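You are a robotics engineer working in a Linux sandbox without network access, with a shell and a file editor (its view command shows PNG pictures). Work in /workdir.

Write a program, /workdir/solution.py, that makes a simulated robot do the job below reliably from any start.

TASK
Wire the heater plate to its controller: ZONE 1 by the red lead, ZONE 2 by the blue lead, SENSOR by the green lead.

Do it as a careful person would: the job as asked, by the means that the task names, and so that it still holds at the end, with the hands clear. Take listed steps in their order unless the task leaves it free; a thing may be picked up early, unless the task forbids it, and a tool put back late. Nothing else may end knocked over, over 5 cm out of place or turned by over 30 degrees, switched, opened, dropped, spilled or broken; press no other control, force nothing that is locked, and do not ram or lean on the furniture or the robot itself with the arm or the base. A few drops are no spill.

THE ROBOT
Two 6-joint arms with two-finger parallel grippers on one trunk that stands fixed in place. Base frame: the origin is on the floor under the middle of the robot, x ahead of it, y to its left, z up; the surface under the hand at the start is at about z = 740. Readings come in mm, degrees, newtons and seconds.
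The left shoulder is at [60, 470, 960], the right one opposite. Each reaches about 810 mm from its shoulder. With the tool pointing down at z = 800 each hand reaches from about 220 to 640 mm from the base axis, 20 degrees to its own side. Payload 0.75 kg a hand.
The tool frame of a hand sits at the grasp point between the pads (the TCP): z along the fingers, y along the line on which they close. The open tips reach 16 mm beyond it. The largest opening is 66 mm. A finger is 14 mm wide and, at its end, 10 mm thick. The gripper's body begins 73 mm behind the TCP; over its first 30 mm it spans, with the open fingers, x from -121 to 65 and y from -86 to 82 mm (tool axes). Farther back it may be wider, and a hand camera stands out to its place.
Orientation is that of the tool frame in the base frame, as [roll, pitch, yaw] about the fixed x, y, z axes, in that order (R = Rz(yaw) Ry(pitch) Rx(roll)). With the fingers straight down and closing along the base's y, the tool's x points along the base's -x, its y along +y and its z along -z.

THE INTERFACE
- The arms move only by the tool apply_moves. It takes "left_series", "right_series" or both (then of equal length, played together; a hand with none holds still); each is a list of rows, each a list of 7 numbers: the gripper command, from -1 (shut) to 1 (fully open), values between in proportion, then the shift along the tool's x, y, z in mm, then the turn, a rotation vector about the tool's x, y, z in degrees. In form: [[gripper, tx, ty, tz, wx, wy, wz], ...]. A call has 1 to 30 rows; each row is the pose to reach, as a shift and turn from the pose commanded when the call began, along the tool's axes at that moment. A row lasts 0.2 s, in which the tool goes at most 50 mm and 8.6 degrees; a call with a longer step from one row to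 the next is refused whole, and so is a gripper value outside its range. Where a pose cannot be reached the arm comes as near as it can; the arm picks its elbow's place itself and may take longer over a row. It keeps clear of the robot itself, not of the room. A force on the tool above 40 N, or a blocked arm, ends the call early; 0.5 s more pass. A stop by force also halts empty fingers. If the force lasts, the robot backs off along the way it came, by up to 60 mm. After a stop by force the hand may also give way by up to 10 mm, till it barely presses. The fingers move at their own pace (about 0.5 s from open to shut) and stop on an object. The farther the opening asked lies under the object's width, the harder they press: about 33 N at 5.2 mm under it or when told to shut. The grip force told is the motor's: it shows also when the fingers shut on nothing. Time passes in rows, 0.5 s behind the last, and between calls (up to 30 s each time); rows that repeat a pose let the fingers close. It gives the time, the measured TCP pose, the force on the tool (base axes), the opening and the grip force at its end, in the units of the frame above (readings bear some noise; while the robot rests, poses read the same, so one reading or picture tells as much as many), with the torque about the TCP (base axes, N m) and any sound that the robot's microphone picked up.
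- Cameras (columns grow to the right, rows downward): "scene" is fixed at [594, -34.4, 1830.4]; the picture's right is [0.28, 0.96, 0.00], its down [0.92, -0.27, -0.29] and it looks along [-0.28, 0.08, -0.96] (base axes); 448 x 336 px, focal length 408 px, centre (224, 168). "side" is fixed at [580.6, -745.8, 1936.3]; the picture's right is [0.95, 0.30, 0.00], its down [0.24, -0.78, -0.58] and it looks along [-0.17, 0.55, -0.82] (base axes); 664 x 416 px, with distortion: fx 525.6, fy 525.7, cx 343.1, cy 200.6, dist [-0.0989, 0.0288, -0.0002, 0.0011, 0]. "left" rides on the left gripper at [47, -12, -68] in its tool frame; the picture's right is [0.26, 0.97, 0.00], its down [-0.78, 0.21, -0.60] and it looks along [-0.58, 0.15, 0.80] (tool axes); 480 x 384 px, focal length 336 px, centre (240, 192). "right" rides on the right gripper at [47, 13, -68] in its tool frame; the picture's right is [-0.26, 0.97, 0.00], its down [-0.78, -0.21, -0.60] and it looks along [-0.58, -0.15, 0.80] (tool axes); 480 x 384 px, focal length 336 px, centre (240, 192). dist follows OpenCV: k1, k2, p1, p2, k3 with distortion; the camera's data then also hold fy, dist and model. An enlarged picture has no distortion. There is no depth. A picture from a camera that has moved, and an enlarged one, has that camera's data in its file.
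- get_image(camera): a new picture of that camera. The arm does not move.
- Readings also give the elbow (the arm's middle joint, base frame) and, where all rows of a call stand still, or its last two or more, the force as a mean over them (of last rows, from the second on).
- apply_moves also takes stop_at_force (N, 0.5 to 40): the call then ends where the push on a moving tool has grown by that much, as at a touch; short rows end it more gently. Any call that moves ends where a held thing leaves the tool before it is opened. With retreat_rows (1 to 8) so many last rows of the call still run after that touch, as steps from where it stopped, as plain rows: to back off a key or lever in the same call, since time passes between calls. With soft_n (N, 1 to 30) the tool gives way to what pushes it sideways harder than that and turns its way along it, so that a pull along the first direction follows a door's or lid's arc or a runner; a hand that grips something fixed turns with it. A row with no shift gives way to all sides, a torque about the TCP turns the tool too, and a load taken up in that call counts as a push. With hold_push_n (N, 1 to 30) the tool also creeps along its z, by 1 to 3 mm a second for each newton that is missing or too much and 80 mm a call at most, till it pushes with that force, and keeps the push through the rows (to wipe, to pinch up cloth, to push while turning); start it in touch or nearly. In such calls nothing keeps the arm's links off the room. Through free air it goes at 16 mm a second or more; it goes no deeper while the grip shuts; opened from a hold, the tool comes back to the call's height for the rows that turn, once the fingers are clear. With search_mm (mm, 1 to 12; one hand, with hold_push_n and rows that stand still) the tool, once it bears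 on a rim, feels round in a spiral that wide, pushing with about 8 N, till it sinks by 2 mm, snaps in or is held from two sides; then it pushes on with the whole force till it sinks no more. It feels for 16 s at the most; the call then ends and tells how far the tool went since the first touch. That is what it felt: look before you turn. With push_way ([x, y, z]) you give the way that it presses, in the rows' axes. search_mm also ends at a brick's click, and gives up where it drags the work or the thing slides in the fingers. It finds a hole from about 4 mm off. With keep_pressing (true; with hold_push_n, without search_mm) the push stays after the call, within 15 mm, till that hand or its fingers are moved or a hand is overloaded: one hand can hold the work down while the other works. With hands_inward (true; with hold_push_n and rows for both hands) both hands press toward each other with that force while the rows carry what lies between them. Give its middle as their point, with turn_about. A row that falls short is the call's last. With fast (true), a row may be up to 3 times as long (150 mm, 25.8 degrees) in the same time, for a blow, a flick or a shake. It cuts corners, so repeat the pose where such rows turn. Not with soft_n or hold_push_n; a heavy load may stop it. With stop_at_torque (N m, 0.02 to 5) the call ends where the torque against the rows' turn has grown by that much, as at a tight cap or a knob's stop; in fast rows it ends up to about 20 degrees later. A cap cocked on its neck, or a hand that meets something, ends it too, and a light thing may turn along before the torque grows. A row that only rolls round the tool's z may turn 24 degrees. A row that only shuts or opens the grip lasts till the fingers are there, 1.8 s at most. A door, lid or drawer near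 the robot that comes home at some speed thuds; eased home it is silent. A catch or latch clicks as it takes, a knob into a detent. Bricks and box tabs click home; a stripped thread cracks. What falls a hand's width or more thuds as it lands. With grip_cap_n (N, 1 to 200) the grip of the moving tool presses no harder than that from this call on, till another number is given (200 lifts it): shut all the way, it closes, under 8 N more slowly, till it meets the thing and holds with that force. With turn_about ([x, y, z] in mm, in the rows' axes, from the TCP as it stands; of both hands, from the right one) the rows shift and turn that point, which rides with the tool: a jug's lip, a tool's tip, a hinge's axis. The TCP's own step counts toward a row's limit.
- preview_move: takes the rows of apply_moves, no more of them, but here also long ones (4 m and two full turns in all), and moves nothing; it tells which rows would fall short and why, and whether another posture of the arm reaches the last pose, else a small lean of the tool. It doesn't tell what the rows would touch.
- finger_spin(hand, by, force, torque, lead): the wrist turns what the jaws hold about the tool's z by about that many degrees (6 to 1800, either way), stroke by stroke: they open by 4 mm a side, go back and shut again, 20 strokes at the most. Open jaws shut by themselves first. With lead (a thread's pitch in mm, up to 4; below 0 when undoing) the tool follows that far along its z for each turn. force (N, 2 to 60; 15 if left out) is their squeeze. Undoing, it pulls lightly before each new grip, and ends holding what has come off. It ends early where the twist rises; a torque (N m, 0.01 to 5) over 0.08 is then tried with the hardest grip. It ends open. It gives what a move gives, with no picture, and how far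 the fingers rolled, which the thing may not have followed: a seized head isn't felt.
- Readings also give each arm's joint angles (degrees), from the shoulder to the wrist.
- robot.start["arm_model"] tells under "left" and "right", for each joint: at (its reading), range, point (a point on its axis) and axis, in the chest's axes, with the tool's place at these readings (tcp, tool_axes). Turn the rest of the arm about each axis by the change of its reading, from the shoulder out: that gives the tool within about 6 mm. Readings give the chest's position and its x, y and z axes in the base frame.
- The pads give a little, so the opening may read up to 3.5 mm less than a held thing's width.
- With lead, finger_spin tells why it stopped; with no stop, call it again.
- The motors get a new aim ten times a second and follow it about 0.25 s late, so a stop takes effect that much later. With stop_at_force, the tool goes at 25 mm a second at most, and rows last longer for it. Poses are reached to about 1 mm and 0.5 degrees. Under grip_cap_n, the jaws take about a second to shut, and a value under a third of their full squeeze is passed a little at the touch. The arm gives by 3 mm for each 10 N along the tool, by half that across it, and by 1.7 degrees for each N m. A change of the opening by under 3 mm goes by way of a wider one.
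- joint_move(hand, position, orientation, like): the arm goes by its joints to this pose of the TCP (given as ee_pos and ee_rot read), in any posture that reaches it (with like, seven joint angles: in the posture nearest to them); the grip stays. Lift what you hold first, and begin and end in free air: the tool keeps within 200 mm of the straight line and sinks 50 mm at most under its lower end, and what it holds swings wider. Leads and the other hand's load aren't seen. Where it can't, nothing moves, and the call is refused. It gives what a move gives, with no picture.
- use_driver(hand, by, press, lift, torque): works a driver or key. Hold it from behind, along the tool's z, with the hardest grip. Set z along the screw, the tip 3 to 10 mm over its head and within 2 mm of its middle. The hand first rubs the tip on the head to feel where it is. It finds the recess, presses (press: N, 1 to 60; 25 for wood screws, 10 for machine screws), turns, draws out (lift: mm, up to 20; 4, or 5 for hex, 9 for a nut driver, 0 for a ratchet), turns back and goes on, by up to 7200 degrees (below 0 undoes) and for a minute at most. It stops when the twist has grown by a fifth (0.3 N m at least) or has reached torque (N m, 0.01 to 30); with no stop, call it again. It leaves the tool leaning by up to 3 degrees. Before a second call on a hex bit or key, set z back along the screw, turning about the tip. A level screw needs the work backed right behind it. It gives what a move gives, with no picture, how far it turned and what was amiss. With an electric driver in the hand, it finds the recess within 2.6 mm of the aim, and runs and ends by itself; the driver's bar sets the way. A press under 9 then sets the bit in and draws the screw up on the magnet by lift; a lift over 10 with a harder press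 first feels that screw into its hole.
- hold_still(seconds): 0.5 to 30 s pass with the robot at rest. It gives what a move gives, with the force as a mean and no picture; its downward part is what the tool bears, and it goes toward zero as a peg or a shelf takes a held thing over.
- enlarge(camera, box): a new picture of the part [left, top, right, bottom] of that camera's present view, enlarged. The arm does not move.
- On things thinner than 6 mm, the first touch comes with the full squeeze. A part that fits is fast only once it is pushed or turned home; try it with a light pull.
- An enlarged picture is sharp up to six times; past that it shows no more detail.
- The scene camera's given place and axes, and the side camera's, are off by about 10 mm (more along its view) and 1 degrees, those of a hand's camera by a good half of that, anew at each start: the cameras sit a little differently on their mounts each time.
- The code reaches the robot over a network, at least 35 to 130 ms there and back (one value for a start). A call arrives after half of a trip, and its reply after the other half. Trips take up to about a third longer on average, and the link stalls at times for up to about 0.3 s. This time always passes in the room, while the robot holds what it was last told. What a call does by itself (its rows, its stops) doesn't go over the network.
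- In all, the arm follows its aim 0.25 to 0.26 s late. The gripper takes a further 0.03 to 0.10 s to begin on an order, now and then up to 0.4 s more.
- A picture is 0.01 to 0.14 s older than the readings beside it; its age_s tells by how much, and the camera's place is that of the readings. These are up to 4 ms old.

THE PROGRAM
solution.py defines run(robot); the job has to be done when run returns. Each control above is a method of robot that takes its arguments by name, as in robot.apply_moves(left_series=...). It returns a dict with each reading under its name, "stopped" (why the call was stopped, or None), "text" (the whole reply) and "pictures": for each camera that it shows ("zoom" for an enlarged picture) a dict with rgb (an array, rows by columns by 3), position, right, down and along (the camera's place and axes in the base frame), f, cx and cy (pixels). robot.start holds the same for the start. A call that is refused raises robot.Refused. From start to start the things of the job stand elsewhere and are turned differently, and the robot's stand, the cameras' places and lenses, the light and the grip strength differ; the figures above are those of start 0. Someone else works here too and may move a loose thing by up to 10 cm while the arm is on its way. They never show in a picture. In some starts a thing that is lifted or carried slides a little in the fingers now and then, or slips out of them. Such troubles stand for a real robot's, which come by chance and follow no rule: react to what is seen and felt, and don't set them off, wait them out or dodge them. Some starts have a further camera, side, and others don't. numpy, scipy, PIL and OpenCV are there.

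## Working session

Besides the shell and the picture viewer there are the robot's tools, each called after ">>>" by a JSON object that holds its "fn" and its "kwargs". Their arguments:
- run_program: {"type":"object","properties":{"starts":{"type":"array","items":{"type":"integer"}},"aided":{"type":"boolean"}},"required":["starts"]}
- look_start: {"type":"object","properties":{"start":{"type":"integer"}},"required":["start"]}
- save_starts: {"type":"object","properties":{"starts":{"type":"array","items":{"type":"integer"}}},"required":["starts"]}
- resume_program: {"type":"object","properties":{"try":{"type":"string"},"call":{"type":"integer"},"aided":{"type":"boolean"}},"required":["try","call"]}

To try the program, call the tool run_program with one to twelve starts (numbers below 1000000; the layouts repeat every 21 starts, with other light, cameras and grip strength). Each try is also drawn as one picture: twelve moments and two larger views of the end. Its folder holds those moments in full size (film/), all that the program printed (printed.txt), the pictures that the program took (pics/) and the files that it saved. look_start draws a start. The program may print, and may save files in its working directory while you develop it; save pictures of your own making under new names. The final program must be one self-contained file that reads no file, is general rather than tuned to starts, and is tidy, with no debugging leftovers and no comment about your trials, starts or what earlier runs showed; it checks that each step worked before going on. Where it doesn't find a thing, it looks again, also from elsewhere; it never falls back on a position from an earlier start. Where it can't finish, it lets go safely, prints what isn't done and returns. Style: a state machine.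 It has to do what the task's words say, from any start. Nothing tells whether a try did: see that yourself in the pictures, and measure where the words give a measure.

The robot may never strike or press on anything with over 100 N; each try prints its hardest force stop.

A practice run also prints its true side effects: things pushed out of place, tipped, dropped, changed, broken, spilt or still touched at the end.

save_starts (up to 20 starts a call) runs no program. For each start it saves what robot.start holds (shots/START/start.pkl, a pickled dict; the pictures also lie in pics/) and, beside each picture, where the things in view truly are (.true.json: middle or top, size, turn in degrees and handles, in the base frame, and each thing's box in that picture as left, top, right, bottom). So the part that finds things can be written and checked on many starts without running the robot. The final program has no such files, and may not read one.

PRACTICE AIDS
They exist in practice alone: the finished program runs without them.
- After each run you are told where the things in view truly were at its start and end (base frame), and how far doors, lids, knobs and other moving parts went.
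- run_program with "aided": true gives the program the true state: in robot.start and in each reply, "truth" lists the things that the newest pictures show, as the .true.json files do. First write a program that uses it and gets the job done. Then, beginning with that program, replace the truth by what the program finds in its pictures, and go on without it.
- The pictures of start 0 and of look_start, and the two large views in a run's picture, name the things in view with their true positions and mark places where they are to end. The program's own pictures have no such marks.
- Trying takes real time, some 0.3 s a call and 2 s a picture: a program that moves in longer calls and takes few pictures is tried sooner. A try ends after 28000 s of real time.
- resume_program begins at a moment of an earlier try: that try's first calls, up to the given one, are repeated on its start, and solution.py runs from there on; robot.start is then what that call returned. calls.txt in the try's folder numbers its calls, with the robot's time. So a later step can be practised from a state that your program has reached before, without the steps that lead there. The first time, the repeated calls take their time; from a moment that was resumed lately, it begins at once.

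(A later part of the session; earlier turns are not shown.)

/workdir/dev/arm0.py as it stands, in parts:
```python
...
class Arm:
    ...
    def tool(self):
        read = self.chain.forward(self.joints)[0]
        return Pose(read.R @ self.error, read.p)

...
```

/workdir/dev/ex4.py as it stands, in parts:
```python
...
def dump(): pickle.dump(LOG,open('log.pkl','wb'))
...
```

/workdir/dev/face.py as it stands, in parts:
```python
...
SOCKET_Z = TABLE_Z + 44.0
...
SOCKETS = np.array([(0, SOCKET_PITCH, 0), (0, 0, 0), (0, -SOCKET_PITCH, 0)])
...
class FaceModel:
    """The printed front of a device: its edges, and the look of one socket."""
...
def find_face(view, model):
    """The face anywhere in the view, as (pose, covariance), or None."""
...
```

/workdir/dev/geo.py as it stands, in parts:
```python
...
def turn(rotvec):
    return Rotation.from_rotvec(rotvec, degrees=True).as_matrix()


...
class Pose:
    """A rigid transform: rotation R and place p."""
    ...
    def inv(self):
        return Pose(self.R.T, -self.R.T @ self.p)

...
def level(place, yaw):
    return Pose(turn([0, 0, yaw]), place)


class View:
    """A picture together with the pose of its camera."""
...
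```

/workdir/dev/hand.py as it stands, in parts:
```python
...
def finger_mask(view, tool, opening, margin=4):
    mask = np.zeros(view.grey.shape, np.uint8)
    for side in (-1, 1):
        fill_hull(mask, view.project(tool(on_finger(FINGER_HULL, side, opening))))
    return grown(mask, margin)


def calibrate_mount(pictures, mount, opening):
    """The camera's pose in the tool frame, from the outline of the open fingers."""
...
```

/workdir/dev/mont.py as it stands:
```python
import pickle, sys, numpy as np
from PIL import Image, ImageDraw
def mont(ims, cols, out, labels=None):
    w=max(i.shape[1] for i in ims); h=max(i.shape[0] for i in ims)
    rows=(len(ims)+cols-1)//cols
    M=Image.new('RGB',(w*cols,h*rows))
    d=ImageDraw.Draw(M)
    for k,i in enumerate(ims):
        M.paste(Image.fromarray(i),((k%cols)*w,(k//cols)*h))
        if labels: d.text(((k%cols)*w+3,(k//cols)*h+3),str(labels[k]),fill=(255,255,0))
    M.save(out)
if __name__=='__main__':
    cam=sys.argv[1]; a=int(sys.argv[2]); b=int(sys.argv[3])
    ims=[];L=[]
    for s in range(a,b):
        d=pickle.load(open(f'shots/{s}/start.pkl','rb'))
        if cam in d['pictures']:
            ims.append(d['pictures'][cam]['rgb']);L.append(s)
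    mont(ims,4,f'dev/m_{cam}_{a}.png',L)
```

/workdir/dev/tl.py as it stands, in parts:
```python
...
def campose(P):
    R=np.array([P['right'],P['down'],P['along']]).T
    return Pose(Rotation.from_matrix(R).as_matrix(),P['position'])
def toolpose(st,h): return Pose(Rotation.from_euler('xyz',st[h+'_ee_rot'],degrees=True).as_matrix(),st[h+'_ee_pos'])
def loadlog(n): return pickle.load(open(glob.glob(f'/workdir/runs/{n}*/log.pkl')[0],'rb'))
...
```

>>> {"fn": "run_program", "kwargs": {"starts": [0], "aided": true}}

```text
start 0: the program ran to its end; ended at 95 s after 100 calls; force stops 0; side effects: hw red lead b is still touched; picture: runs/008_start0/film.png
truly, at the start (base frame, mm): red lead middle [464.0, 121.0, 744.0]; red plug middle [530.0, 389.0, 749.0], turned -46.0 degrees; red plug middle [475.0, -154.0, 749.0], turned -146.0 degrees; blue lead middle [299.0, 73.0, 744.0]; blue plug middle [342.0, 346.0, 749.0], turned -41.0 degrees; blue plug middle [335.0, -200.0, 749.0], turned -141.0 degrees; green lead middle [353.0, -79.0, 748.0]; green plug middle [435.0, 186.0, 749.0], turned -48.0 degrees; green plug middle [358.0, -354.0, 749.0], turned -148.0 degrees; heat controller middle [583.0, 199.0, 805.0], turned -78.0 degrees
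truly, at the end (base frame, mm): red lead middle [471.0, 72.0, 751.0]; red plug middle [518.0, 341.0, 749.0], turned -41.0 degrees; red plug middle [558.0, -152.0, 784.0], turned -93.0 degrees; blue lead middle [299.0, 74.0, 744.0]; blue plug middle [342.0, 346.0, 749.0], turned -41.0 degrees; blue plug middle [335.0, -200.0, 749.0], turned -141.0 degrees; green lead middle [355.0, -76.0, 747.0]; green plug middle [438.0, 191.0, 749.0], turned -42.0 degrees; green plug middle [357.0, -350.0, 749.0], turned -149.0 degrees; heat controller middle [583.0, 199.0, 805.0], turned -78.0 degrees; heater plate middle [689.0, -97.0, 781.0], turned -93.0 degrees
 tool's z of", 'truth', 'pictures']
   [-22.5 -62.3  11.3] [-27.5 -18.8   6.3] 17.4 ([555.0, -152.0, 787.0], -94.0, 86) None [] ["right joints allow a turn about the tool's z of", 'truth', 'pictures']
   [-21.5 -62.4  10.6] [-29.7 -19.6   7.5] 17.4 ([555.0, -151.0, 786.0], -95.0, 87) None [] ["right joints allow a turn about the tool's z of", 'truth', 'pictures']
   [-19.6 -62.1   9.3] [-26.3 -17.4   5.4] 17.4 ([558.0, -152.0, 785.0], -95.0, 89) None [] ["right joints allow a turn about the tool's z of", 'truth', 'pictures']
   [-17.1 -62.8   9.8] [-29.2 -19.5   7. ] 17.4 ([560.0, -152.0, 785.0], -94.0, 89) None ['heard: snap'] ["right joints allow a turn about the tool's z of", 'heard', 'truth', 'pictures']
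   [-17.1 -62.4   9.5] [-32.2 -21.    7. ] 17.4 ([560.0, -152.0, 785.0], -94.0, 89) None [] ["right joints allow a turn about the tool's z of", 'truth', 'pictures']
   [-16.9 -62.3  10. ] [-20.  -12.1   8.5] 17.4 ([560.0, -152.0, 785.0], -94.0, 89) None [] ["right joints allow a turn about the tool's z of", 'truth', 'pictures']
   [-16.9 -62.3  10. ] [-7.  -2.6  8.9] 17.3 ([560.0, -152.0, 785.0], -94.0, 89) None [] ["right joints allow a turn about the tool's z of", 'truth', 'pictures']
   [-16.7 -62.7   8.5] [ 2.6  5.5 11.2] 17.3 ([560.0, -152.0, 784.0], -94.0, 91) None [] ["right joints allow a turn about the tool's z of", 'truth', 'pictures']
   [-16.8 -63.    8.7] [6.2 7.  9. ] 17.3 ([560.0, -152.0, 784.0], -94.0, 92) None [] ["right joints allow a turn about the tool's z of", 'truth', 'pictures']
   [-17.4 -62.5   8.7] [8.7 9.3 6.6] 17.3 ([560.0, -152.0, 784.0], -94.0, 92) None [] ["right joints allow a turn about the tool's z of", 'truth', 'pictures']
   [-17.5 -63.2   8. ] [13.3 10.4  5.5] 17.3 ([560.0, -152.0, 784.0], -94.0, 92) None [] ["right joints allow a turn about the tool's z of", 'truth', 'pictures']
   [-17.1 -63.4   8.4] [16.  11.9  3.9] 17.3 ([559.0, -152.0, 784.0], -93.0, 93) None [] ["right joints allow a turn about the tool's z of", 'truth', 'pictures']
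   [-18.  -62.9   8.7] [23.7 16.4  0.1] 17.3 ([559.0, -152.0, 784.0], -93.0, 93) None [] ["right joints allow a turn about the tool's z of", 'truth', 'pictures']
   [-18.1 -63.3   8.5] [25.5 17.9 -1. ] 17.3 ([559.0, -152.0, 784.0], -93.0, 93) None [] ["right joints allow a turn about the tool's z of", 'truth', 'pictures']
   [-19.4 -63.4   8.1] [26.3 17.8 -1.6] 17.3 ([558.0, -152.0, 784.0], -93.0, 93) None [] ["right joints allow a turn about the tool's z of", 'truth', 'pictures']
```

```bash
cd /workdir; grep -E "^  |gap 18" runs/008_start0/printed.txt | sed "s/\['truth', 'pictures'\]//; s/None//" | tr -s ' '
```

```text
 gap 18 face [508.6 180.2 784.5] [ 0.7 -0.9 13.4] 32 64 [11.3 13.7 9.6 9.5 5.1 10.9] rel [-16.8 1.4 -0.2] [-0.6 0.7 -0.6] ([438.0, 191.0, 749.0], -42.0, 90)
 [-36.1 -65.1 10.5] [-8.3 13.5 2.5] 0.0 ([438.0, 191.0, 749.0], -42.0, 90) [] ["left joints allow a turn about the tool's z of", 'truth', 'pictures']
 [-34.5 -64.6 9.5] [-8.2 13.3 3.1] 0.0 ([438.0, 191.0, 749.0], -42.0, 90) [] ["left joints allow a turn about the tool's z of", 'truth', 'pictures']
 [-32.5 -64.4 10.4] [-8.7 14.8 2.7] 0.0 ([438.0, 191.0, 749.0], -42.0, 90) [] ["left joints allow a turn about the tool's z of", 'truth', 'pictures']
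 [-29.6 -63.9 10.4] [-8.2 14. 2.8] 0.0 ([438.0, 191.0, 749.0], -42.0, 90) [] ["left joints allow a turn about the tool's z of", 'truth', 'pictures']
 [-27.4 -64.3 10.4] [-7.9 14.5 3.1] 0.0 ([438.0, 191.0, 749.0], -42.0, 90) [] ["left joints allow a turn about the tool's z of", 'truth', 'pictures']
 [-26.1 -64.7 9.4] [-8.6 14.5 2.9] 0.0 ([438.0, 191.0, 749.0], -42.0, 90) [] ["left joints allow a turn about the tool's z of", 'truth', 'pictures']
 [-24.2 -64.8 10.7] [-8.7 14.6 3.6] 0.0 ([438.0, 191.0, 749.0], -42.0, 90) [] ["left joints allow a turn about the tool's z of", 'truth', 'pictures']
 [-21.5 -64. 10.2] [-8.9 14.4 2.6] 0.0 ([438.0, 191.0, 749.0], -42.0, 90) [] ["left joints allow a turn about the tool's z of", 'truth', 'pictures']
 [-19.3 -64. 10.2] [-8.4 14.6 2. ] 0.0 ([438.0, 191.0, 749.0], -42.0, 90) [] ["left joints allow a turn about the tool's z of", 'truth', 'pictures']
 [-18.2 -64.5 9.7] [-8.2 15. 2.8] 0.0 ([438.0, 191.0, 749.0], -42.0, 90) [] ["left joints allow a turn about the tool's z of", 'truth', 'pictures']
 [-17. -64.7 9.1] [-9.7 14.6 3.4] 0.0 ([438.0, 191.0, 749.0], -42.0, 90) [] ["left joints allow a turn about the tool's z of", 'truth', 'pictures']
 [-14.8 -65.4 9.9] [-8.4 12.2 2.5] 0.0 ([438.0, 191.0, 749.0], -42.0, 90) [] ["left joints allow a turn about the tool's z of", 'truth', 'pictures']
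 [-15. -66.1 8.7] [-11.4 14.9 2.2] 0.0 ([438.0, 191.0, 749.0], -42.0, 90) [] ["left joints allow a turn about the tool's z of", 'truth', 'pictures']
 [-15.2 -66.1 8.6] [-5.2 6.4 2.6] 0.0 ([438.0, 191.0, 749.0], -42.0, 90) [] ["left joints allow a turn about the tool's z of", 'truth', 'pictures']
 [-14.9 -66.4 8.8] [ 1.6 -6.4 2.4] 0.0 ([438.0, 191.0, 749.0], -42.0, 90) [] ["left joints allow a turn about the tool's z of", 'truth', 'pictures']
 [-15.1 -65.1 7.5] [ 4.7 -7.8 0.9] 0.0 ([438.0, 191.0, 749.0], -42.0, 90) [] ["left joints allow a turn about the tool's z of", 'truth', 'pictures']
 [-16.8 -64.2 5.9] [ 6.1 -8.3 0.3] 0.0 ([438.0, 191.0, 749.0], -42.0, 90) [] ["left joints allow a turn about the tool's z of", 'truth', 'pictures']
 [-18.6 -64.7 5.1] [ 4.9 -8. -0.2] 0.0 ([438.0, 191.0, 749.0], -42.0, 90) [] ["left joints allow a turn about the tool's z of", 'truth', 'pictures']
 [-20.7 -62.9 2.2] [ 6.1 -9.9 -1.2] 0.0 ([438.0, 191.0, 749.0], -42.0, 90) [] ["left joints allow a turn about the tool's z of", 'truth', 'pictures']
 [-22.6 -63.1 1.3] [ 6.8 -10.4 -2.6] 0.0 ([438.0, 191.0, 749.0], -42.0, 90) [] ["left joints allow a turn about the tool's z of", 'truth', 'pictures']
 [-25.2 -62.2 -0.7] [ 6.5 -10.7 -2.8] 0.0 ([438.0, 191.0, 749.0], -42.0, 90) [] ["left joints allow a turn about the tool's z of", 'truth', 'pictures']
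 [-27.4 -62.2 -2.1] [ 7.3 -12.9 -3.1] 0.0 ([438.0, 191.0, 749.0], -42.0, 90) [] ["left joints allow a turn about the tool's z of", 'truth', 'pictures']
 [-30.7 -61.6 -4.4] [ 7.7 -13.1 -4.8] 0.0 ([438.0, 191.0, 749.0], -42.0, 90) [] ["left joints allow a turn about the tool's z of", 'truth', 'pictures']
 gap 18 face [580.7 -89.3 784.5] [ 0.2 1.3 -2.2] 92 102 [2.5 0.9 1.4 1.9 5.2 3.8] rel [-17.9 0.5 0.8] [0.4 0.8 0.4] ([541.0, -151.0, 787.0], -93.0, 86)
 [-34. -61.6 11.7] [-14.3 -12.1 0.4] 17.4 ([544.0, -150.0, 787.0], -93.0, 86) [] ["right joints allow a turn about the tool's z of", 'truth', 'pictures']
 [-31.5 -62. 10.4] [-15.3 -12.1 1.8] 17.4 ([546.0, -150.0, 786.0], -93.0, 86) [] ["right joints allow a turn about the tool's z of", 'truth', 'pictures']
 [-30.6 -62.4 10.4] [-15.4 -12.4 1.1] 17.4 ([547.0, -151.0, 786.0], -93.0, 86) [] ["right joints allow a turn about the tool's z of", 'truth', 'pictures']
 [-28.4 -63.1 10.8] [-15.3 -13.5 1.9] 17.4 ([549.0, -152.0, 787.0], -93.0, 86) [] ["right joints allow a turn about the tool's z of", 'truth', 'pictures']
 [-27.2 -63.2 10.8] [-18. -12.6 2.6] 17.4 ([550.0, -152.0, 787.0], -93.0, 86) [] ["right joints allow a turn about the tool's z of", 'truth', 'pictures']
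 [-26.9 -62.6 10.6] [-20. -15. 2.2] 17.4 ([551.0, -152.0, 787.0], -94.0, 86) [] ["right joints allow a turn about the tool's z of", 'truth', 'pictures']
 [-24.1 -62.8 11.1] [-22.7 -14.5 3.9] 17.4 ([553.0, -152.0, 787.0], -94.0, 86) [] ["right joints allow a turn about the tool's z of", 'truth', 'pictures']
 [-24. -62.6 10.3] [-24.7 -17.3 6.3] 17.4 ([554.0, -152.0, 787.0], -94.0, 86) [] ["right joints allow a turn about the tool's z of", 'truth', 'pictures']
 [-22.5 -62.3 11.3] [-27.5 -18.8 6.3] 17.4 ([555.0, -152.0, 787.0], -94.0, 86) [] ["right joints allow a turn about the tool's z of", 'truth', 'pictures']
 [-21.5 -62.4 10.6] [-29.7 -19.6 7.5] 17.4 ([555.0, -151.0, 786.0], -95.0, 87) [] ["right joints allow a turn about the tool's z of", 'truth', 'pictures']
 [-19.6 -62.1 9.3] [-26.3 -17.4 5.4] 17.4 ([558.0, -152.0, 785.0], -95.0, 89) [] ["right joints allow a turn about the tool's z of", 'truth', 'pictures']
 [-17.1 -62.8 9.8] [-29.2 -19.5 7. ] 17.4 ([560.0, -152.0, 785.0], -94.0, 89) ['heard: snap'] ["right joints allow a turn about the tool's z of", 'heard', 'truth', 'pictures']
 [-17.1 -62.4 9.5] [-32.2 -21. 7. ] 17.4 ([560.0, -152.0, 785.0], -94.0, 89) [] ["right joints allow a turn about the tool's z of", 'truth', 'pictures']
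 [-16.9 -62.3 10. ] [-20. -12.1 8.5] 17.4 ([560.0, -152.0, 785.0], -94.0, 89) [] ["right joints allow a turn about the tool's z of", 'truth', 'pictures']
 [-16.9 -62.3 10. ] [-7. -2.6 8.9] 17.3 ([560.0, -152.0, 785.0], -94.0, 89) [] ["right joints allow a turn about the tool's z of", 'truth', 'pictures']
 [-16.7 -62.7 8.5] [ 2.6 5.5 11.2] 17.3 ([560.0, -152.0, 784.0], -94.0, 91) [] ["right joints allow a turn about the tool's z of", 'truth', 'pictures']
 [-16.8 -63. 8.7] [6.2 7. 9. ] 17.3 ([560.0, -152.0, 784.0], -94.0, 92) [] ["right joints allow a turn about the tool's z of", 'truth', 'pictures']
 [-17.4 -62.5 8.7] [8.7 9.3 6.6] 17.3 ([560.0, -152.0, 784.0], -94.0, 92) [] ["right joints allow a turn about the tool's z of", 'truth', 'pictures']
 [-17.5 -63.2 8. ] [13.3 10.4 5.5] 17.3 ([560.0, -152.0, 784.0], -94.0, 92) [] ["right joints allow a turn about the tool's z of", 'truth', 'pictures']
 [-17.1 -63.4 8.4] [16. 11.9 3.9] 17.3 ([559.0, -152.0, 784.0], -93.0, 93) [] ["right joints allow a turn about the tool's z of", 'truth', 'pictures']
 [-18. -62.9 8.7] [23.7 16.4 0.1] 17.3 ([559.0, -152.0, 784.0], -93.0, 93) [] ["right joints allow a turn about the tool's z of", 'truth', 'pictures']
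 [-18.1 -63.3 8.5] [25.5 17.9 -1. ] 17.3 ([559.0, -152.0, 784.0], -93.0, 93) [] ["right joints allow a turn about the tool's z of", 'truth', 'pictures']
 [-19.4 -63.4 8.1] [26.3 17.8 -1.6] 17.3 ([558.0, -152.0, 784.0], -93.0, 93) [] ["right joints allow a turn about the tool's z of", 'truth', 'pictures']
```

```bash
cd /workdir; grep -E "^ (err|gap|held|plug)|^\(|left_grip_w|left_ee" runs/008_start0/printed.txt | head -17; python3 - <<'EOF'
import sys; sys.path.insert(0,'dev')
from tl import *
L=loadlog('008')
P=[(d['tag'],d['picture']['rgb']) for k,h,d in L if k=='pic' and (h=='left' and d['tag'] in('down','shut','lifted') or h=='right' and d['tag']=='in')]
mont([p[1] for p in P],4,'dev/v.png',[p[0] for p in P])
for k,h,d in L[:24]:
    if k!='pic': print(k,d['time_s'],d['stopped'],d.get('heard'),d['left_grip_width'],d['left_ee_pos'],d['left_wrist_force'])
EOF
```

```text
 err [2.7 1.6 1.2] [-0.2 -0.2  0.7]
 plug [447.1 197.8 743.2] 42.54998678641103 -0.08238097982464146 0.84 ([435.0, 186.0, 749.0], -48.0, 90)
 err [-1.5 -0.9 -0.8] [-0.   0.2 -0.3]
 plug [445.7 196.5 746.2] 42.778502067759746 -0.7658125638928986 0.84 ([435.0, 186.0, 749.0], -48.0, 90)
 err [ 1.5 -1.4  0.5] [-0.2  0.1  0.2]
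 plug [445.6 196.5 746.7] 43.01061027786064 -1.058482355599758 0.82 ([435.0, 186.0, 749.0], -48.0, 90)
 err [-0.6  1.3 -0.6] [-0.1  0.1 -0. ]
 plug [446.  195.5 748. ] 42.56306832984964 -0.5155540796017877 0.72 ([435.0, 186.0, 749.0], -48.0, 90)
 err [ 0.2 -2.9  1.1] [-7.1  8.7  4. ]
left_ee_pos: [432.8, 179.3, 758.8]
left_ee_rot: [-178.2, 25.5, -136.5]
left_grip_width: 17.5
([438.0, 191.0, 749.0], -42.0, 90) 0.0
 held [ 1.8  3.4 -1.1] [0.4 0.6 0.1] [40. 40. 40. 30. 80. 80.] 0.0
 gap 60 face [510.9 181.5 782.7] [-0.4  0.3 12.6] 41 53 [23.7  9.6 16.2  9.3 12.8 13.6] rel [-60.6  88.4  24.2] [ 0.3  0.2 29.5] ([438.0, 191.0, 749.0], -42.0, 90)
 held [ 1.8  3.4 -1.1] [0.4 0.6 0.1] [40. 40. 40. 30. 80. 80.] 0.0
 gap 40 face [510.7 182.2 783.8] [ 0.3  1.2 13.4] 18 81 [17.4  6.4  4.   5.6 20.7  8.2] rel [-42.2   4.8  -4.7] [-0.1 -0.4 -0.3] ([438.0, 191.0, 749.0], -42.0, 90)
move 1.9 None None 65.8 [329.7, 201.4, 899.9] [1.7, -2.1, 5.0]
grip 7.0 None None 40.2 [328.7, 201.2, 896.0] [-1.0, 0.5, 2.3]
move 9.8 None None 40.2 [388.4, 143.2, 839.5] [1.0, -3.2, 3.4]
move 12.3 None None 40.2 [415.8, 170.3, 792.3] [1.7, -4.0, 4.3]
move 13.8 None None 40.2 [429.8, 178.7, 776.6] [-8.5, 8.8, 4.2]
move 15.0 None None 40.2 [430.5, 184.5, 761.8] [0.1, -1.1, 4.0]
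move 16.3 None None 40.2 [432.4, 181.3, 759.0] [-7.1, 8.7, 4.0]
grip 17.4 None None 17.5 [432.8, 179.3, 758.8] [-8.2, 9.0, 3.6]
move 18.9 None None 0.0 [431.2, 179.7, 817.7] [-2.1, 1.9, -7.0]
move 19.8 stopped in row 2 (left hand): the held thing left the tool; the commanded pose is now the measured one None 0.0 [434.5, 177.6, 817.1] [5.3, -6.5, -0.8]
move 22.9 None None 0.0 [464.7, 108.1, 789.9] [-10.5, 12.5, 2.7]
move 25.1 None None 0.0 [482.6, 108.9, 794.1] [-10.0, 10.3, 4.0]
move 27.4 None None 0.0 [487.3, 109.2, 792.6] [-10.5, 11.8, 1.8]
```

View /workdir/dev/v.png

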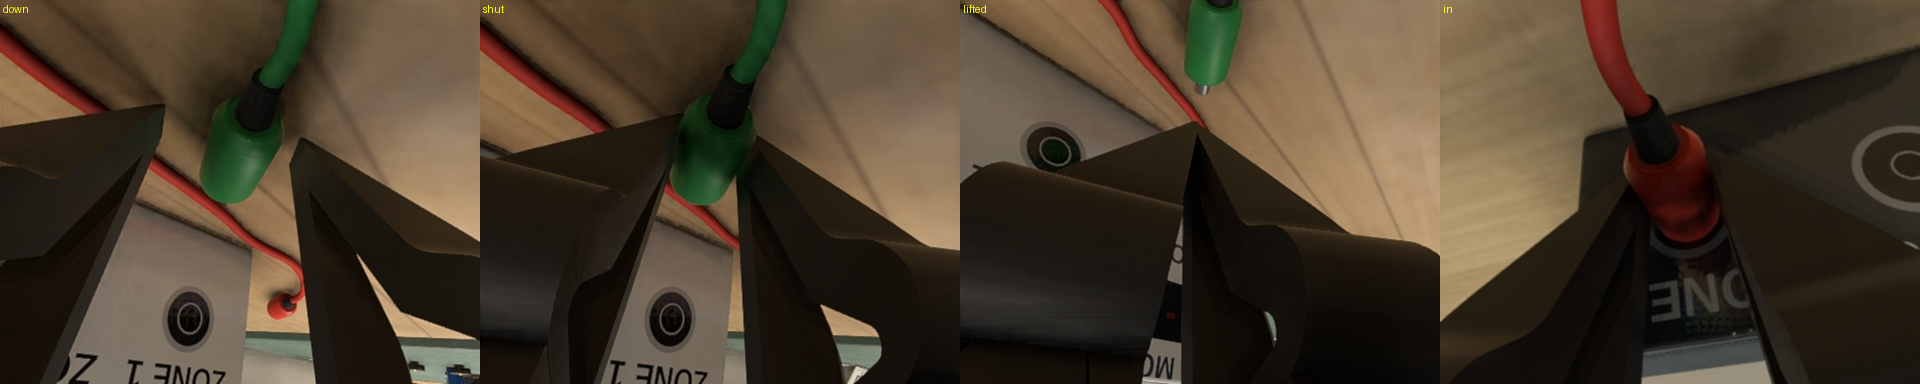

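```bash
cd /workdir/dev; cat > lay.py <<'EOF'
from tl import *
M={'left':FaceModel(False,-42,84),'right':FaceModel(True,-44.2,36)}
name={'left':'heat controller','right':'heater plate'}
lay={s:{'plugs':{}} for s in range(21)}
for s in range(40):
    for f in glob.glob(f'/workdir/shots/{s}/pics/*.true.json'):
        for t in json.load(open(f))['things']:
            if 'heat' in t['name']:
                p=level((*t['centre'][:2],SOCKET_Z),t['yaw']+90)@Pose(p=(-t['size'][1]/2,0,0)); lay[s%21][t['name']]=(p.p,p.yaw,True)
            elif 'plug' in t['name']:
                p=level(t['centre'],t['yaw']+90)@Pose(p=(16,0,0)); lay[s%21]['plugs'][t['name'].split()[0],'left' if t['yaw']>-90 else 'right']=(p.p,p.yaw)
p=level((689,-97,SOCKET_Z),-3)@Pose(p=(-110,0,0)); lay[0]['heater plate']=(p.p,p.yaw,True)
for s in range(21):
    for h in name:
        if name[h] in lay[s]: continue
        E=[]
        for k in (s,s+21):
            if k>=40: continue
            d=pickle.load(open(f'/workdir/shots/{k}/start.pkl','rb')); P=d['pictures'][h]; tool=toolpose(d,h); m,q=calibrate_mount([P],tool.inv()@campose(P),66)
            v=View(P,tool@m); v.hidden=finger_mask(v,tool,66); f=find_face(v,M[h])[0]
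            fix=level(f.p,f.yaw).R@f.R.T; E.append(np.r_[tool.p+fix@(f.p-tool.p),f.yaw])
        E=np.mean(E,0); lay[s][name[h]]=(np.r_[E[:2],SOCKET_Z],E[3],False)
pickle.dump(lay,open('lay.pkl','wb'))
EOF
python3 lay.py; cat > t6.py <<'EOF'
from tl import *
lay=pickle.load(open('lay.pkl','rb'))
SH={'left':np.array([60,470,960.]),'right':np.array([60,-470,960.])}
def lean(t,r): return turn([r,0,0])@turn([0,-t,0])@np.diag([-1.,1,-1])
def wd(h,plug,t,r):
    T=plug@Pose(turn([r,0,0]))@Pose(lean(t,0),(-19,0,8.5)); return np.linalg.norm(T((0,0,-200))-SH[h])
def boxdist(face,size,p):
    q=face.inv()(p); return np.hypot(max(-q[0],q[0]-size[1],0),max(abs(q[1])-size[0]/2,0))
for s,l in lay.items():
    c=level(*l['heat controller'][:2]); hp=level(*l['heater plate'][:2]); o=f'{s:2d} C{c.p[:2].round()} {c.yaw:4.0f} H{hp.p[:2].round()} {hp.yaw:4.0f} |'
    o+=' Cs '+'/'.join('%d'%wd('left',c@Pose(p=SOCKETS[2]),t,r) for t,r in ((25,0),(30,-25)))
    o+=' Hz2 '+'/'.join('%d'%wd('right',hp@Pose(p=SOCKETS[0]),t,r) for t,r in ((25,0),(35,25),(40,45)))+' L%d'%wd('left',hp@Pose(p=SOCKETS[0]),35,-25)
    o+=' Hs '+'/'.join('%d'%wd('right',hp@Pose(p=SOCKETS[1]),t,r) for t,r in ((25,0),(35,25),(40,45)))
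    o+=' | pick %d'%max(wd(h,level(*v),25,0) for (k,h),v in l['plugs'].items())
    for (k,h),v in l['plugs'].items():
        g=level(*v)((-16,0,0)); a=boxdist(c,(200,150),g); b=boxdist(hp,(230,220),g)
        if a<90 or b<70: o+=f' {k[0]}{h[0]}:{min(a,b):.0f}'
    print(o)
EOF
python3 t6.py | tr -s ' '
```

```text
 0 C[510. 183.] 12 H[579. -91.] -3 | Cs 517/444 Hz2 612/538/502 L574 Hs 566/494/460 | pick 534 gl:72
 1 C[555. 129.] -4 H[ 594. -200.] -13 | Cs 554/494 Hz2 570/495/459 L668 Hs 522/450/416 | pick 516 rl:76
 2 C[559. 221.] 5 H[473. -52.] 4 | Cs 513/451 Hz2 564/488/451 L479 Hs 515/441/406 | pick 443
 3 C[535. 246.] 13 H[553. -71.] 14 | Cs 496/427 Hz2 576/511/483 L551 Hs 542/483/458 | pick 518 rl:70 bl:67
 4 C[506. 180.] 8 H[ 587. -135.] 11 | Cs 508/438 Hz2 559/498/472 L619 Hs 529/474/452 | pick 522 rl:46
 5 C[558. 265.] 19 H[590. -14.] -30 | Cs 516/445 Hz2 734/658/618 L568 Hs 672/596/556 | pick 550 bl:87
 6 C[537. 304.] -24 H[511. -15.] 8 | Cs 401/389 Hz2 606/533/498 L476 Hs 561/490/457 | pick 547 bl:87
 7 C[546. 255.] -22 H[480. -59.] 6 | Cs 435/412 Hz2 556/482/446 L491 Hs 510/438/405 | pick 481 rr:55
 8 C[568. 71.] 20 H[ 557. -210.] 6 | Cs 655/578 Hz2 496/434/408 L659 Hs 465/410/389 | pick 500
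 9 C[511. 103.] 10 H[ 468. -144.] -2 | Cs 574/500 Hz2 498/422/386 L550 Hs 448/375/341 | pick 477 rl:45 rr:59
10 C[532. 162.] 3 H[489. -77.] 0 | Cs 529/463 Hz2 560/484/446 L506 Hs 510/435/400 | pick 498 rl:75
11 C[552. 229.] 7 H[638. -85.] -2 | Cs 507/443 Hz2 657/584/550 L611 Hs 613/543/511 | pick 517
12 C[563. 285.] 17 H[622. -30.] -10 | Cs 504/437 Hz2 701/624/584 L568 Hs 649/572/534 | pick 620 bl:68 br:57
13 C[540. 213.] 3 H[ 559. -110.] 26 | Cs 500/438 Hz2 530/482/465 L607 Hs 513/474/463 | pick 501
14 C[546. 273.] -17 H[597. 2.] -19 | Cs 433/405 Hz2 728/649/609 L543 Hs 669/591/550 | pick 537
15 C[562. 199.] -17 H[597. -77.] -4 | Cs 488/451 Hz2 637/562/526 L577 Hs 590/517/482 | pick 542 rl:71 rr:49
16 C[545. 78.] 0 H[ 540. -210.] 12 | Cs 593/526 Hz2 472/416/394 L658 Hs 447/399/383 | pick 547 bl:64
17 C[541. 199.] -3 H[493. -70.] 0 | Cs 498/441 Hz2 568/492/454 L503 Hs 518/443/408 | pick 537 rr:54
18 C[564. 160.] -19 H[ 567. -145.] -7 | Cs 511/472 Hz2 574/499/463 L606 Hs 526/454/420 | pick 474
19 C[535. 244.] 0 H[546. -65.] -17 | Cs 470/414 Hz2 640/561/521 L540 Hs 582/504/464 | pick 519
20 C[533. 131.] -2 H[ 538. -108.] -15 | Cs 542/478 Hz2 598/519/480 L563 Hs 542/464/425 | pick 445 bl:75
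```

```bash
cd /workdir/dev; ls; wc -l *.py; cat geo.py hand.py
```

```text
arm0.py
ex1.py
ex2.py
ex3.py
ex4.py
exlib.py
face.py
fing.py
fing2.py
geo.py
hand.py
kin.py
lay.pkl
lay.py
m_left_0.png
m_right_0.png
m_scene_0.png
m_scene_12.png
mont.py
plug.py
rect.py
show.py
t1.py
t2.py
t3.py
t4.py
t5.py
t6.py
tl.py
v.png
  108 arm0.py
   18 ex1.py
   21 ex2.py
   20 ex3.py
   74 ex4.py
   40 exlib.py
  129 face.py
   21 fing.py
   75 fing2.py
  163 geo.py
   52 hand.py
   37 kin.py
   23 lay.py
   19 mont.py
  109 plug.py
   44 rect.py
   16 show.py
   16 t1.py
   50 t2.py
    7 t3.py
   21 t4.py
   18 t5.py
   18 t6.py
   22 tl.py
 1121 total
import itertools

import cv2
import numpy as np
from scipy.ndimage import gaussian_filter1d, map_coordinates
from scipy.spatial.transform import Rotation

TABLE_Z = 740.0
UP = np.array([0.0, 0.0, 1.0])


def unit(v):
    return v / np.maximum(np.linalg.norm(v, axis=-1, keepdims=True), 1e-9)


def turn(rotvec):
    return Rotation.from_rotvec(rotvec, degrees=True).as_matrix()


def turn_of(matrix):
    return Rotation.from_matrix(matrix).as_rotvec(degrees=True)


class Pose:
    """A rigid transform: rotation R and place p."""

    def __init__(self, R=None, p=(0, 0, 0)):
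        self.R = np.eye(3) if R is None else np.array(R, float)
        self.p = np.array(p, float)

    def __matmul__(self, other):
        return Pose(self.R @ other.R, self(other.p))

    def __call__(self, points):
        return np.asarray(points, float) @ self.R.T + self.p

    def inv(self):
        return Pose(self.R.T, -self.R.T @ self.p)

    def moved(self, shift=(0, 0, 0), rotvec=(0, 0, 0)):
        """Shifted, and turned about its own origin, in the outer frame's axes."""
        return Pose(turn(rotvec) @ self.R, self.p + shift)

    @property
    def yaw(self):
        return np.degrees(np.arctan2(self.R[1, 0], self.R[0, 0]))


def level(place, yaw):
    return Pose(turn([0, 0, yaw]), place)


class View:
    """A picture together with the pose of its camera."""

    def __init__(self, picture, pose):
        self.rgb = picture["rgb"].astype(np.float32)
        self.grey = self.rgb.mean(2)
        self.f = picture["f"]
        self.centre = np.array([picture["cx"], picture["cy"]]) - 0.5
        self.pose = pose
        self.hidden = np.zeros(self.grey.shape, bool)

    def project(self, points):
        q = (np.asarray(points, float) - self.pose.p) @ self.pose.R
        return q[..., :2] / np.maximum(q[..., 2:], 1.0) * self.f + self.centre

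    def depth(self, points):
        return (np.asarray(points, float) - self.pose.p) @ self.pose.R[:, 2]

    def ray(self, pixels):
        q = (np.asarray(pixels, float) - self.centre) / self.f
        return np.concatenate([q, np.ones_like(q[..., :1])], -1) @ self.pose.R.T

    def on_level(self, pixels, z):
        ray = self.ray(pixels)
        return self.pose.p + ray * (z - self.pose.p[2]) / np.minimum(ray[..., 2:], -1e-3)

    def sees(self, pixels, hidden=None):
        rows, cols = self.grey.shape
        x, y = np.moveaxis(np.round(pixels).astype(int), -1, 0)
        inside = (x >= 1) & (x < cols - 1) & (y >= 1) & (y < rows - 1)
        hidden = self.hidden if hidden is None else hidden
        return inside & ~hidden[y.clip(0, rows - 1), x.clip(0, cols - 1)]


def sample(image, pixels):
    return map_coordinates(image, [pixels[..., 1], pixels[..., 0]], order=1, mode="nearest")


def edge_offsets(image, pixels, normals, reach, polarity):
    """How far along each normal the best edge lies, and its step in value.

    A polarity of 1 asks for a rise along the normal, -1 for a fall, 0 for either.
    """
    steps = np.arange(-reach - 2, reach + 2.01, 0.5)
    profile = sample(image, pixels[:, None] + steps[:, None] * normals[:, None])
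    slope = gaussian_filter1d(profile, 1.6, axis=1, order=1, mode="nearest") * 6
    polarity = np.broadcast_to(polarity, len(pixels))[:, None]
    slope = np.where(polarity == 0, np.abs(slope), slope * polarity)
    peak = (slope[:, 1:-1] >= slope[:, :-2]) & (slope[:, 1:-1] > slope[:, 2:])
    liked = slope[:, 1:-1] * peak * np.exp(-0.5 * (steps[1:-1] / (reach + 1)) ** 2)
    liked[:, :3] = liked[:, -3:] = 0
    best = liked.argmax(1) + 1
    rows = np.arange(len(pixels))
    a, b, c = slope[rows, best - 1], slope[rows, best], slope[rows, best + 1]
    fine = np.clip(0.5 * (a - c) / np.minimum(a - 2 * b + c, -1e-6), -0.5, 0.5)
    return steps[best] + 0.5 * fine, np.where(liked.max(1) > 0, b, 0)


def fit_pose(pose, match, prior, spread, reaches):
    """Moves a model until its outline lies on the edges found by match(pose, reach).

    match yields (view, model points, image normals, edge pixels). spread gives the
    prior's uncertainty: mm along and degrees about the outer axes. Returns the pose,
    its covariance and the number of edge points that agree with it.
    """
    weight = np.diag(1.0 / np.square(spread))
    info, agreeing = weight, 0
    for reach in reaches:
        matches = [m for m in match(pose, reach) if len(m[1])]
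        for scale in (reach, 0.5 * reach, max(0.25 * reach, 0.6), max(0.15 * reach, 0.5)):
            off = np.r_[prior.p - pose.p, turn_of(prior.R @ pose.R.T)]
            info, pull, agreeing = weight.copy(), weight @ off, 0
            for view, points, normals, found in matches:
                world = pose(points)
                pixels = view.project(world)
                miss = ((found - pixels) * normals).sum(1)
                along = np.c_[view.f * normals, -((pixels - view.centre) * normals).sum(1)]
                push = (along / view.depth(world)[:, None]) @ view.pose.R.T
                jacobian = np.c_[push, np.radians(np.cross(world - pose.p, push))]
                trust = 1.0 / (1 + (miss / scale) ** 2) ** 2 / max(scale, 1.0) ** 2
                info += jacobian.T @ (jacobian * trust[:, None])
                pull += jacobian.T @ (miss * trust)
                agreeing += int((np.abs(miss) < 1.0).sum())
            step = np.linalg.solve(info, pull)
            pose = pose.moved(step[:3], step[3:])
    return pose, np.linalg.inv(info), agreeing


def line_points(a, b, count):
    a, b = np.array(a, float), np.array(b, float)
    share = (np.arange(count)[:, None] + 0.5) / count
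    return a + (b - a) * share, np.tile(unit(b - a), (count, 1))


def image_normals(view, world, tangents, outward):
    """Pixels of outline points, and unit normals there on the side of outward."""
    pixels = view.project(world)
    along = unit(view.project(world + 0.1 * tangents) - pixels)
    normals = np.c_[-along[:, 1], along[:, 0]]
    side = ((view.project(world + 0.1 * outward) - pixels) * normals).sum(1)
    return pixels, normals * np.where(side < 0, -1, 1)[:, None]


def fill_hull(mask, pixels):
    hull = cv2.convexHull(np.round(np.clip(pixels, -4000, 4000)).astype(np.int32))
    cv2.fillConvexPoly(mask, hull, 1)


def grown(mask, by):
    disc = cv2.getStructuringElement(cv2.MORPH_ELLIPSE, (2 * by + 1, 2 * by + 1))
    return cv2.dilate(mask.astype(np.uint8), disc) > 0


# A finger in the tool frame, with its pad at y = 0 and its back toward +y.
FINGER_EDGES = (
    ((7.2, 2.4, 16), (13.5, 14.8, -14), (1, 0.5, 0), 16),
    ((7.2, 0, 16), (-2.4, 0, 16), (0, -1, 1), 8),
    ((-2.4, 0, 16), (-12.65, 2.7, -14), (-1, -1, 0), 16),
)
FINGER_HULL = np.array([
    (7.2, 0, 16), (7.2, 2.4, 16), (-2.4, 0, 16), (-2.4, 2.4, 16),
    (17.7, 23.1, -34), (17.7, 4.5, -34), (-19.5, 4.5, -34), (-19.5, 23.1, -34)])


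def on_finger(points, side, opening):
    return (np.asarray(points, float) + [0, opening / 2, 0]) * [1, side, 1]


def finger_mask(view, tool, opening, margin=4):
    mask = np.zeros(view.grey.shape, np.uint8)
    for side in (-1, 1):
        fill_hull(mask, view.project(tool(on_finger(FINGER_HULL, side, opening))))
    return grown(mask, margin)


def calibrate_mount(pictures, mount, opening):
    """The camera's pose in the tool frame, from the outline of the open fingers."""
    parts = []
    for side in (-1, 1):
        for a, b, outward, count in FINGER_EDGES:
            points, tangents = line_points(on_finger(a, side, opening), on_finger(b, side, opening), count)
            parts.append((points, tangents, np.tile(np.multiply(outward, [1, side, 1]), (count, 1))))
    points, tangents, outward = (np.concatenate(x) for x in zip(*parts))
    view = View(pictures[0], Pose(mount.R))
    brightest = np.max([p["rgb"].mean(2) for p in pictures], 0).astype(np.float32)
    nominal = Pose(p=-mount.p)

    blurred = cv2.GaussianBlur(np.log(brightest + 20), (0, 0), 2)
    _, normals = image_normals(view, nominal(points), tangents, outward)
    span = np.arange(-14, 14.1, 1.0)
    shifts = np.array(list(itertools.product(span, span, span[::2])))
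    pixels = view.project(nominal(points) + shifts[:, None])
    step = sample(blurred, pixels + 4 * normals) - sample(blurred, pixels - 4 * normals)
    guess = nominal.moved(shifts[np.minimum(step, 0.8).sum(1).argmax()])

    def match(pose, reach):
        pixels, normals = image_normals(view, pose(points), tangents, outward)
        offsets, strength = edge_offsets(brightest, pixels, normals, reach, 1)
        good = view.sees(pixels) & (strength > 8)
        yield view, points[good], normals[good], (pixels + offsets[:, None] * normals)[good]

    pose, _, agreeing = fit_pose(guess, match, nominal, [10, 10, 10, 0.5, 0.5, 0.5], (8, 5, 3, 2))
    return pose.inv() @ view.pose, agreeing / len(points)
```

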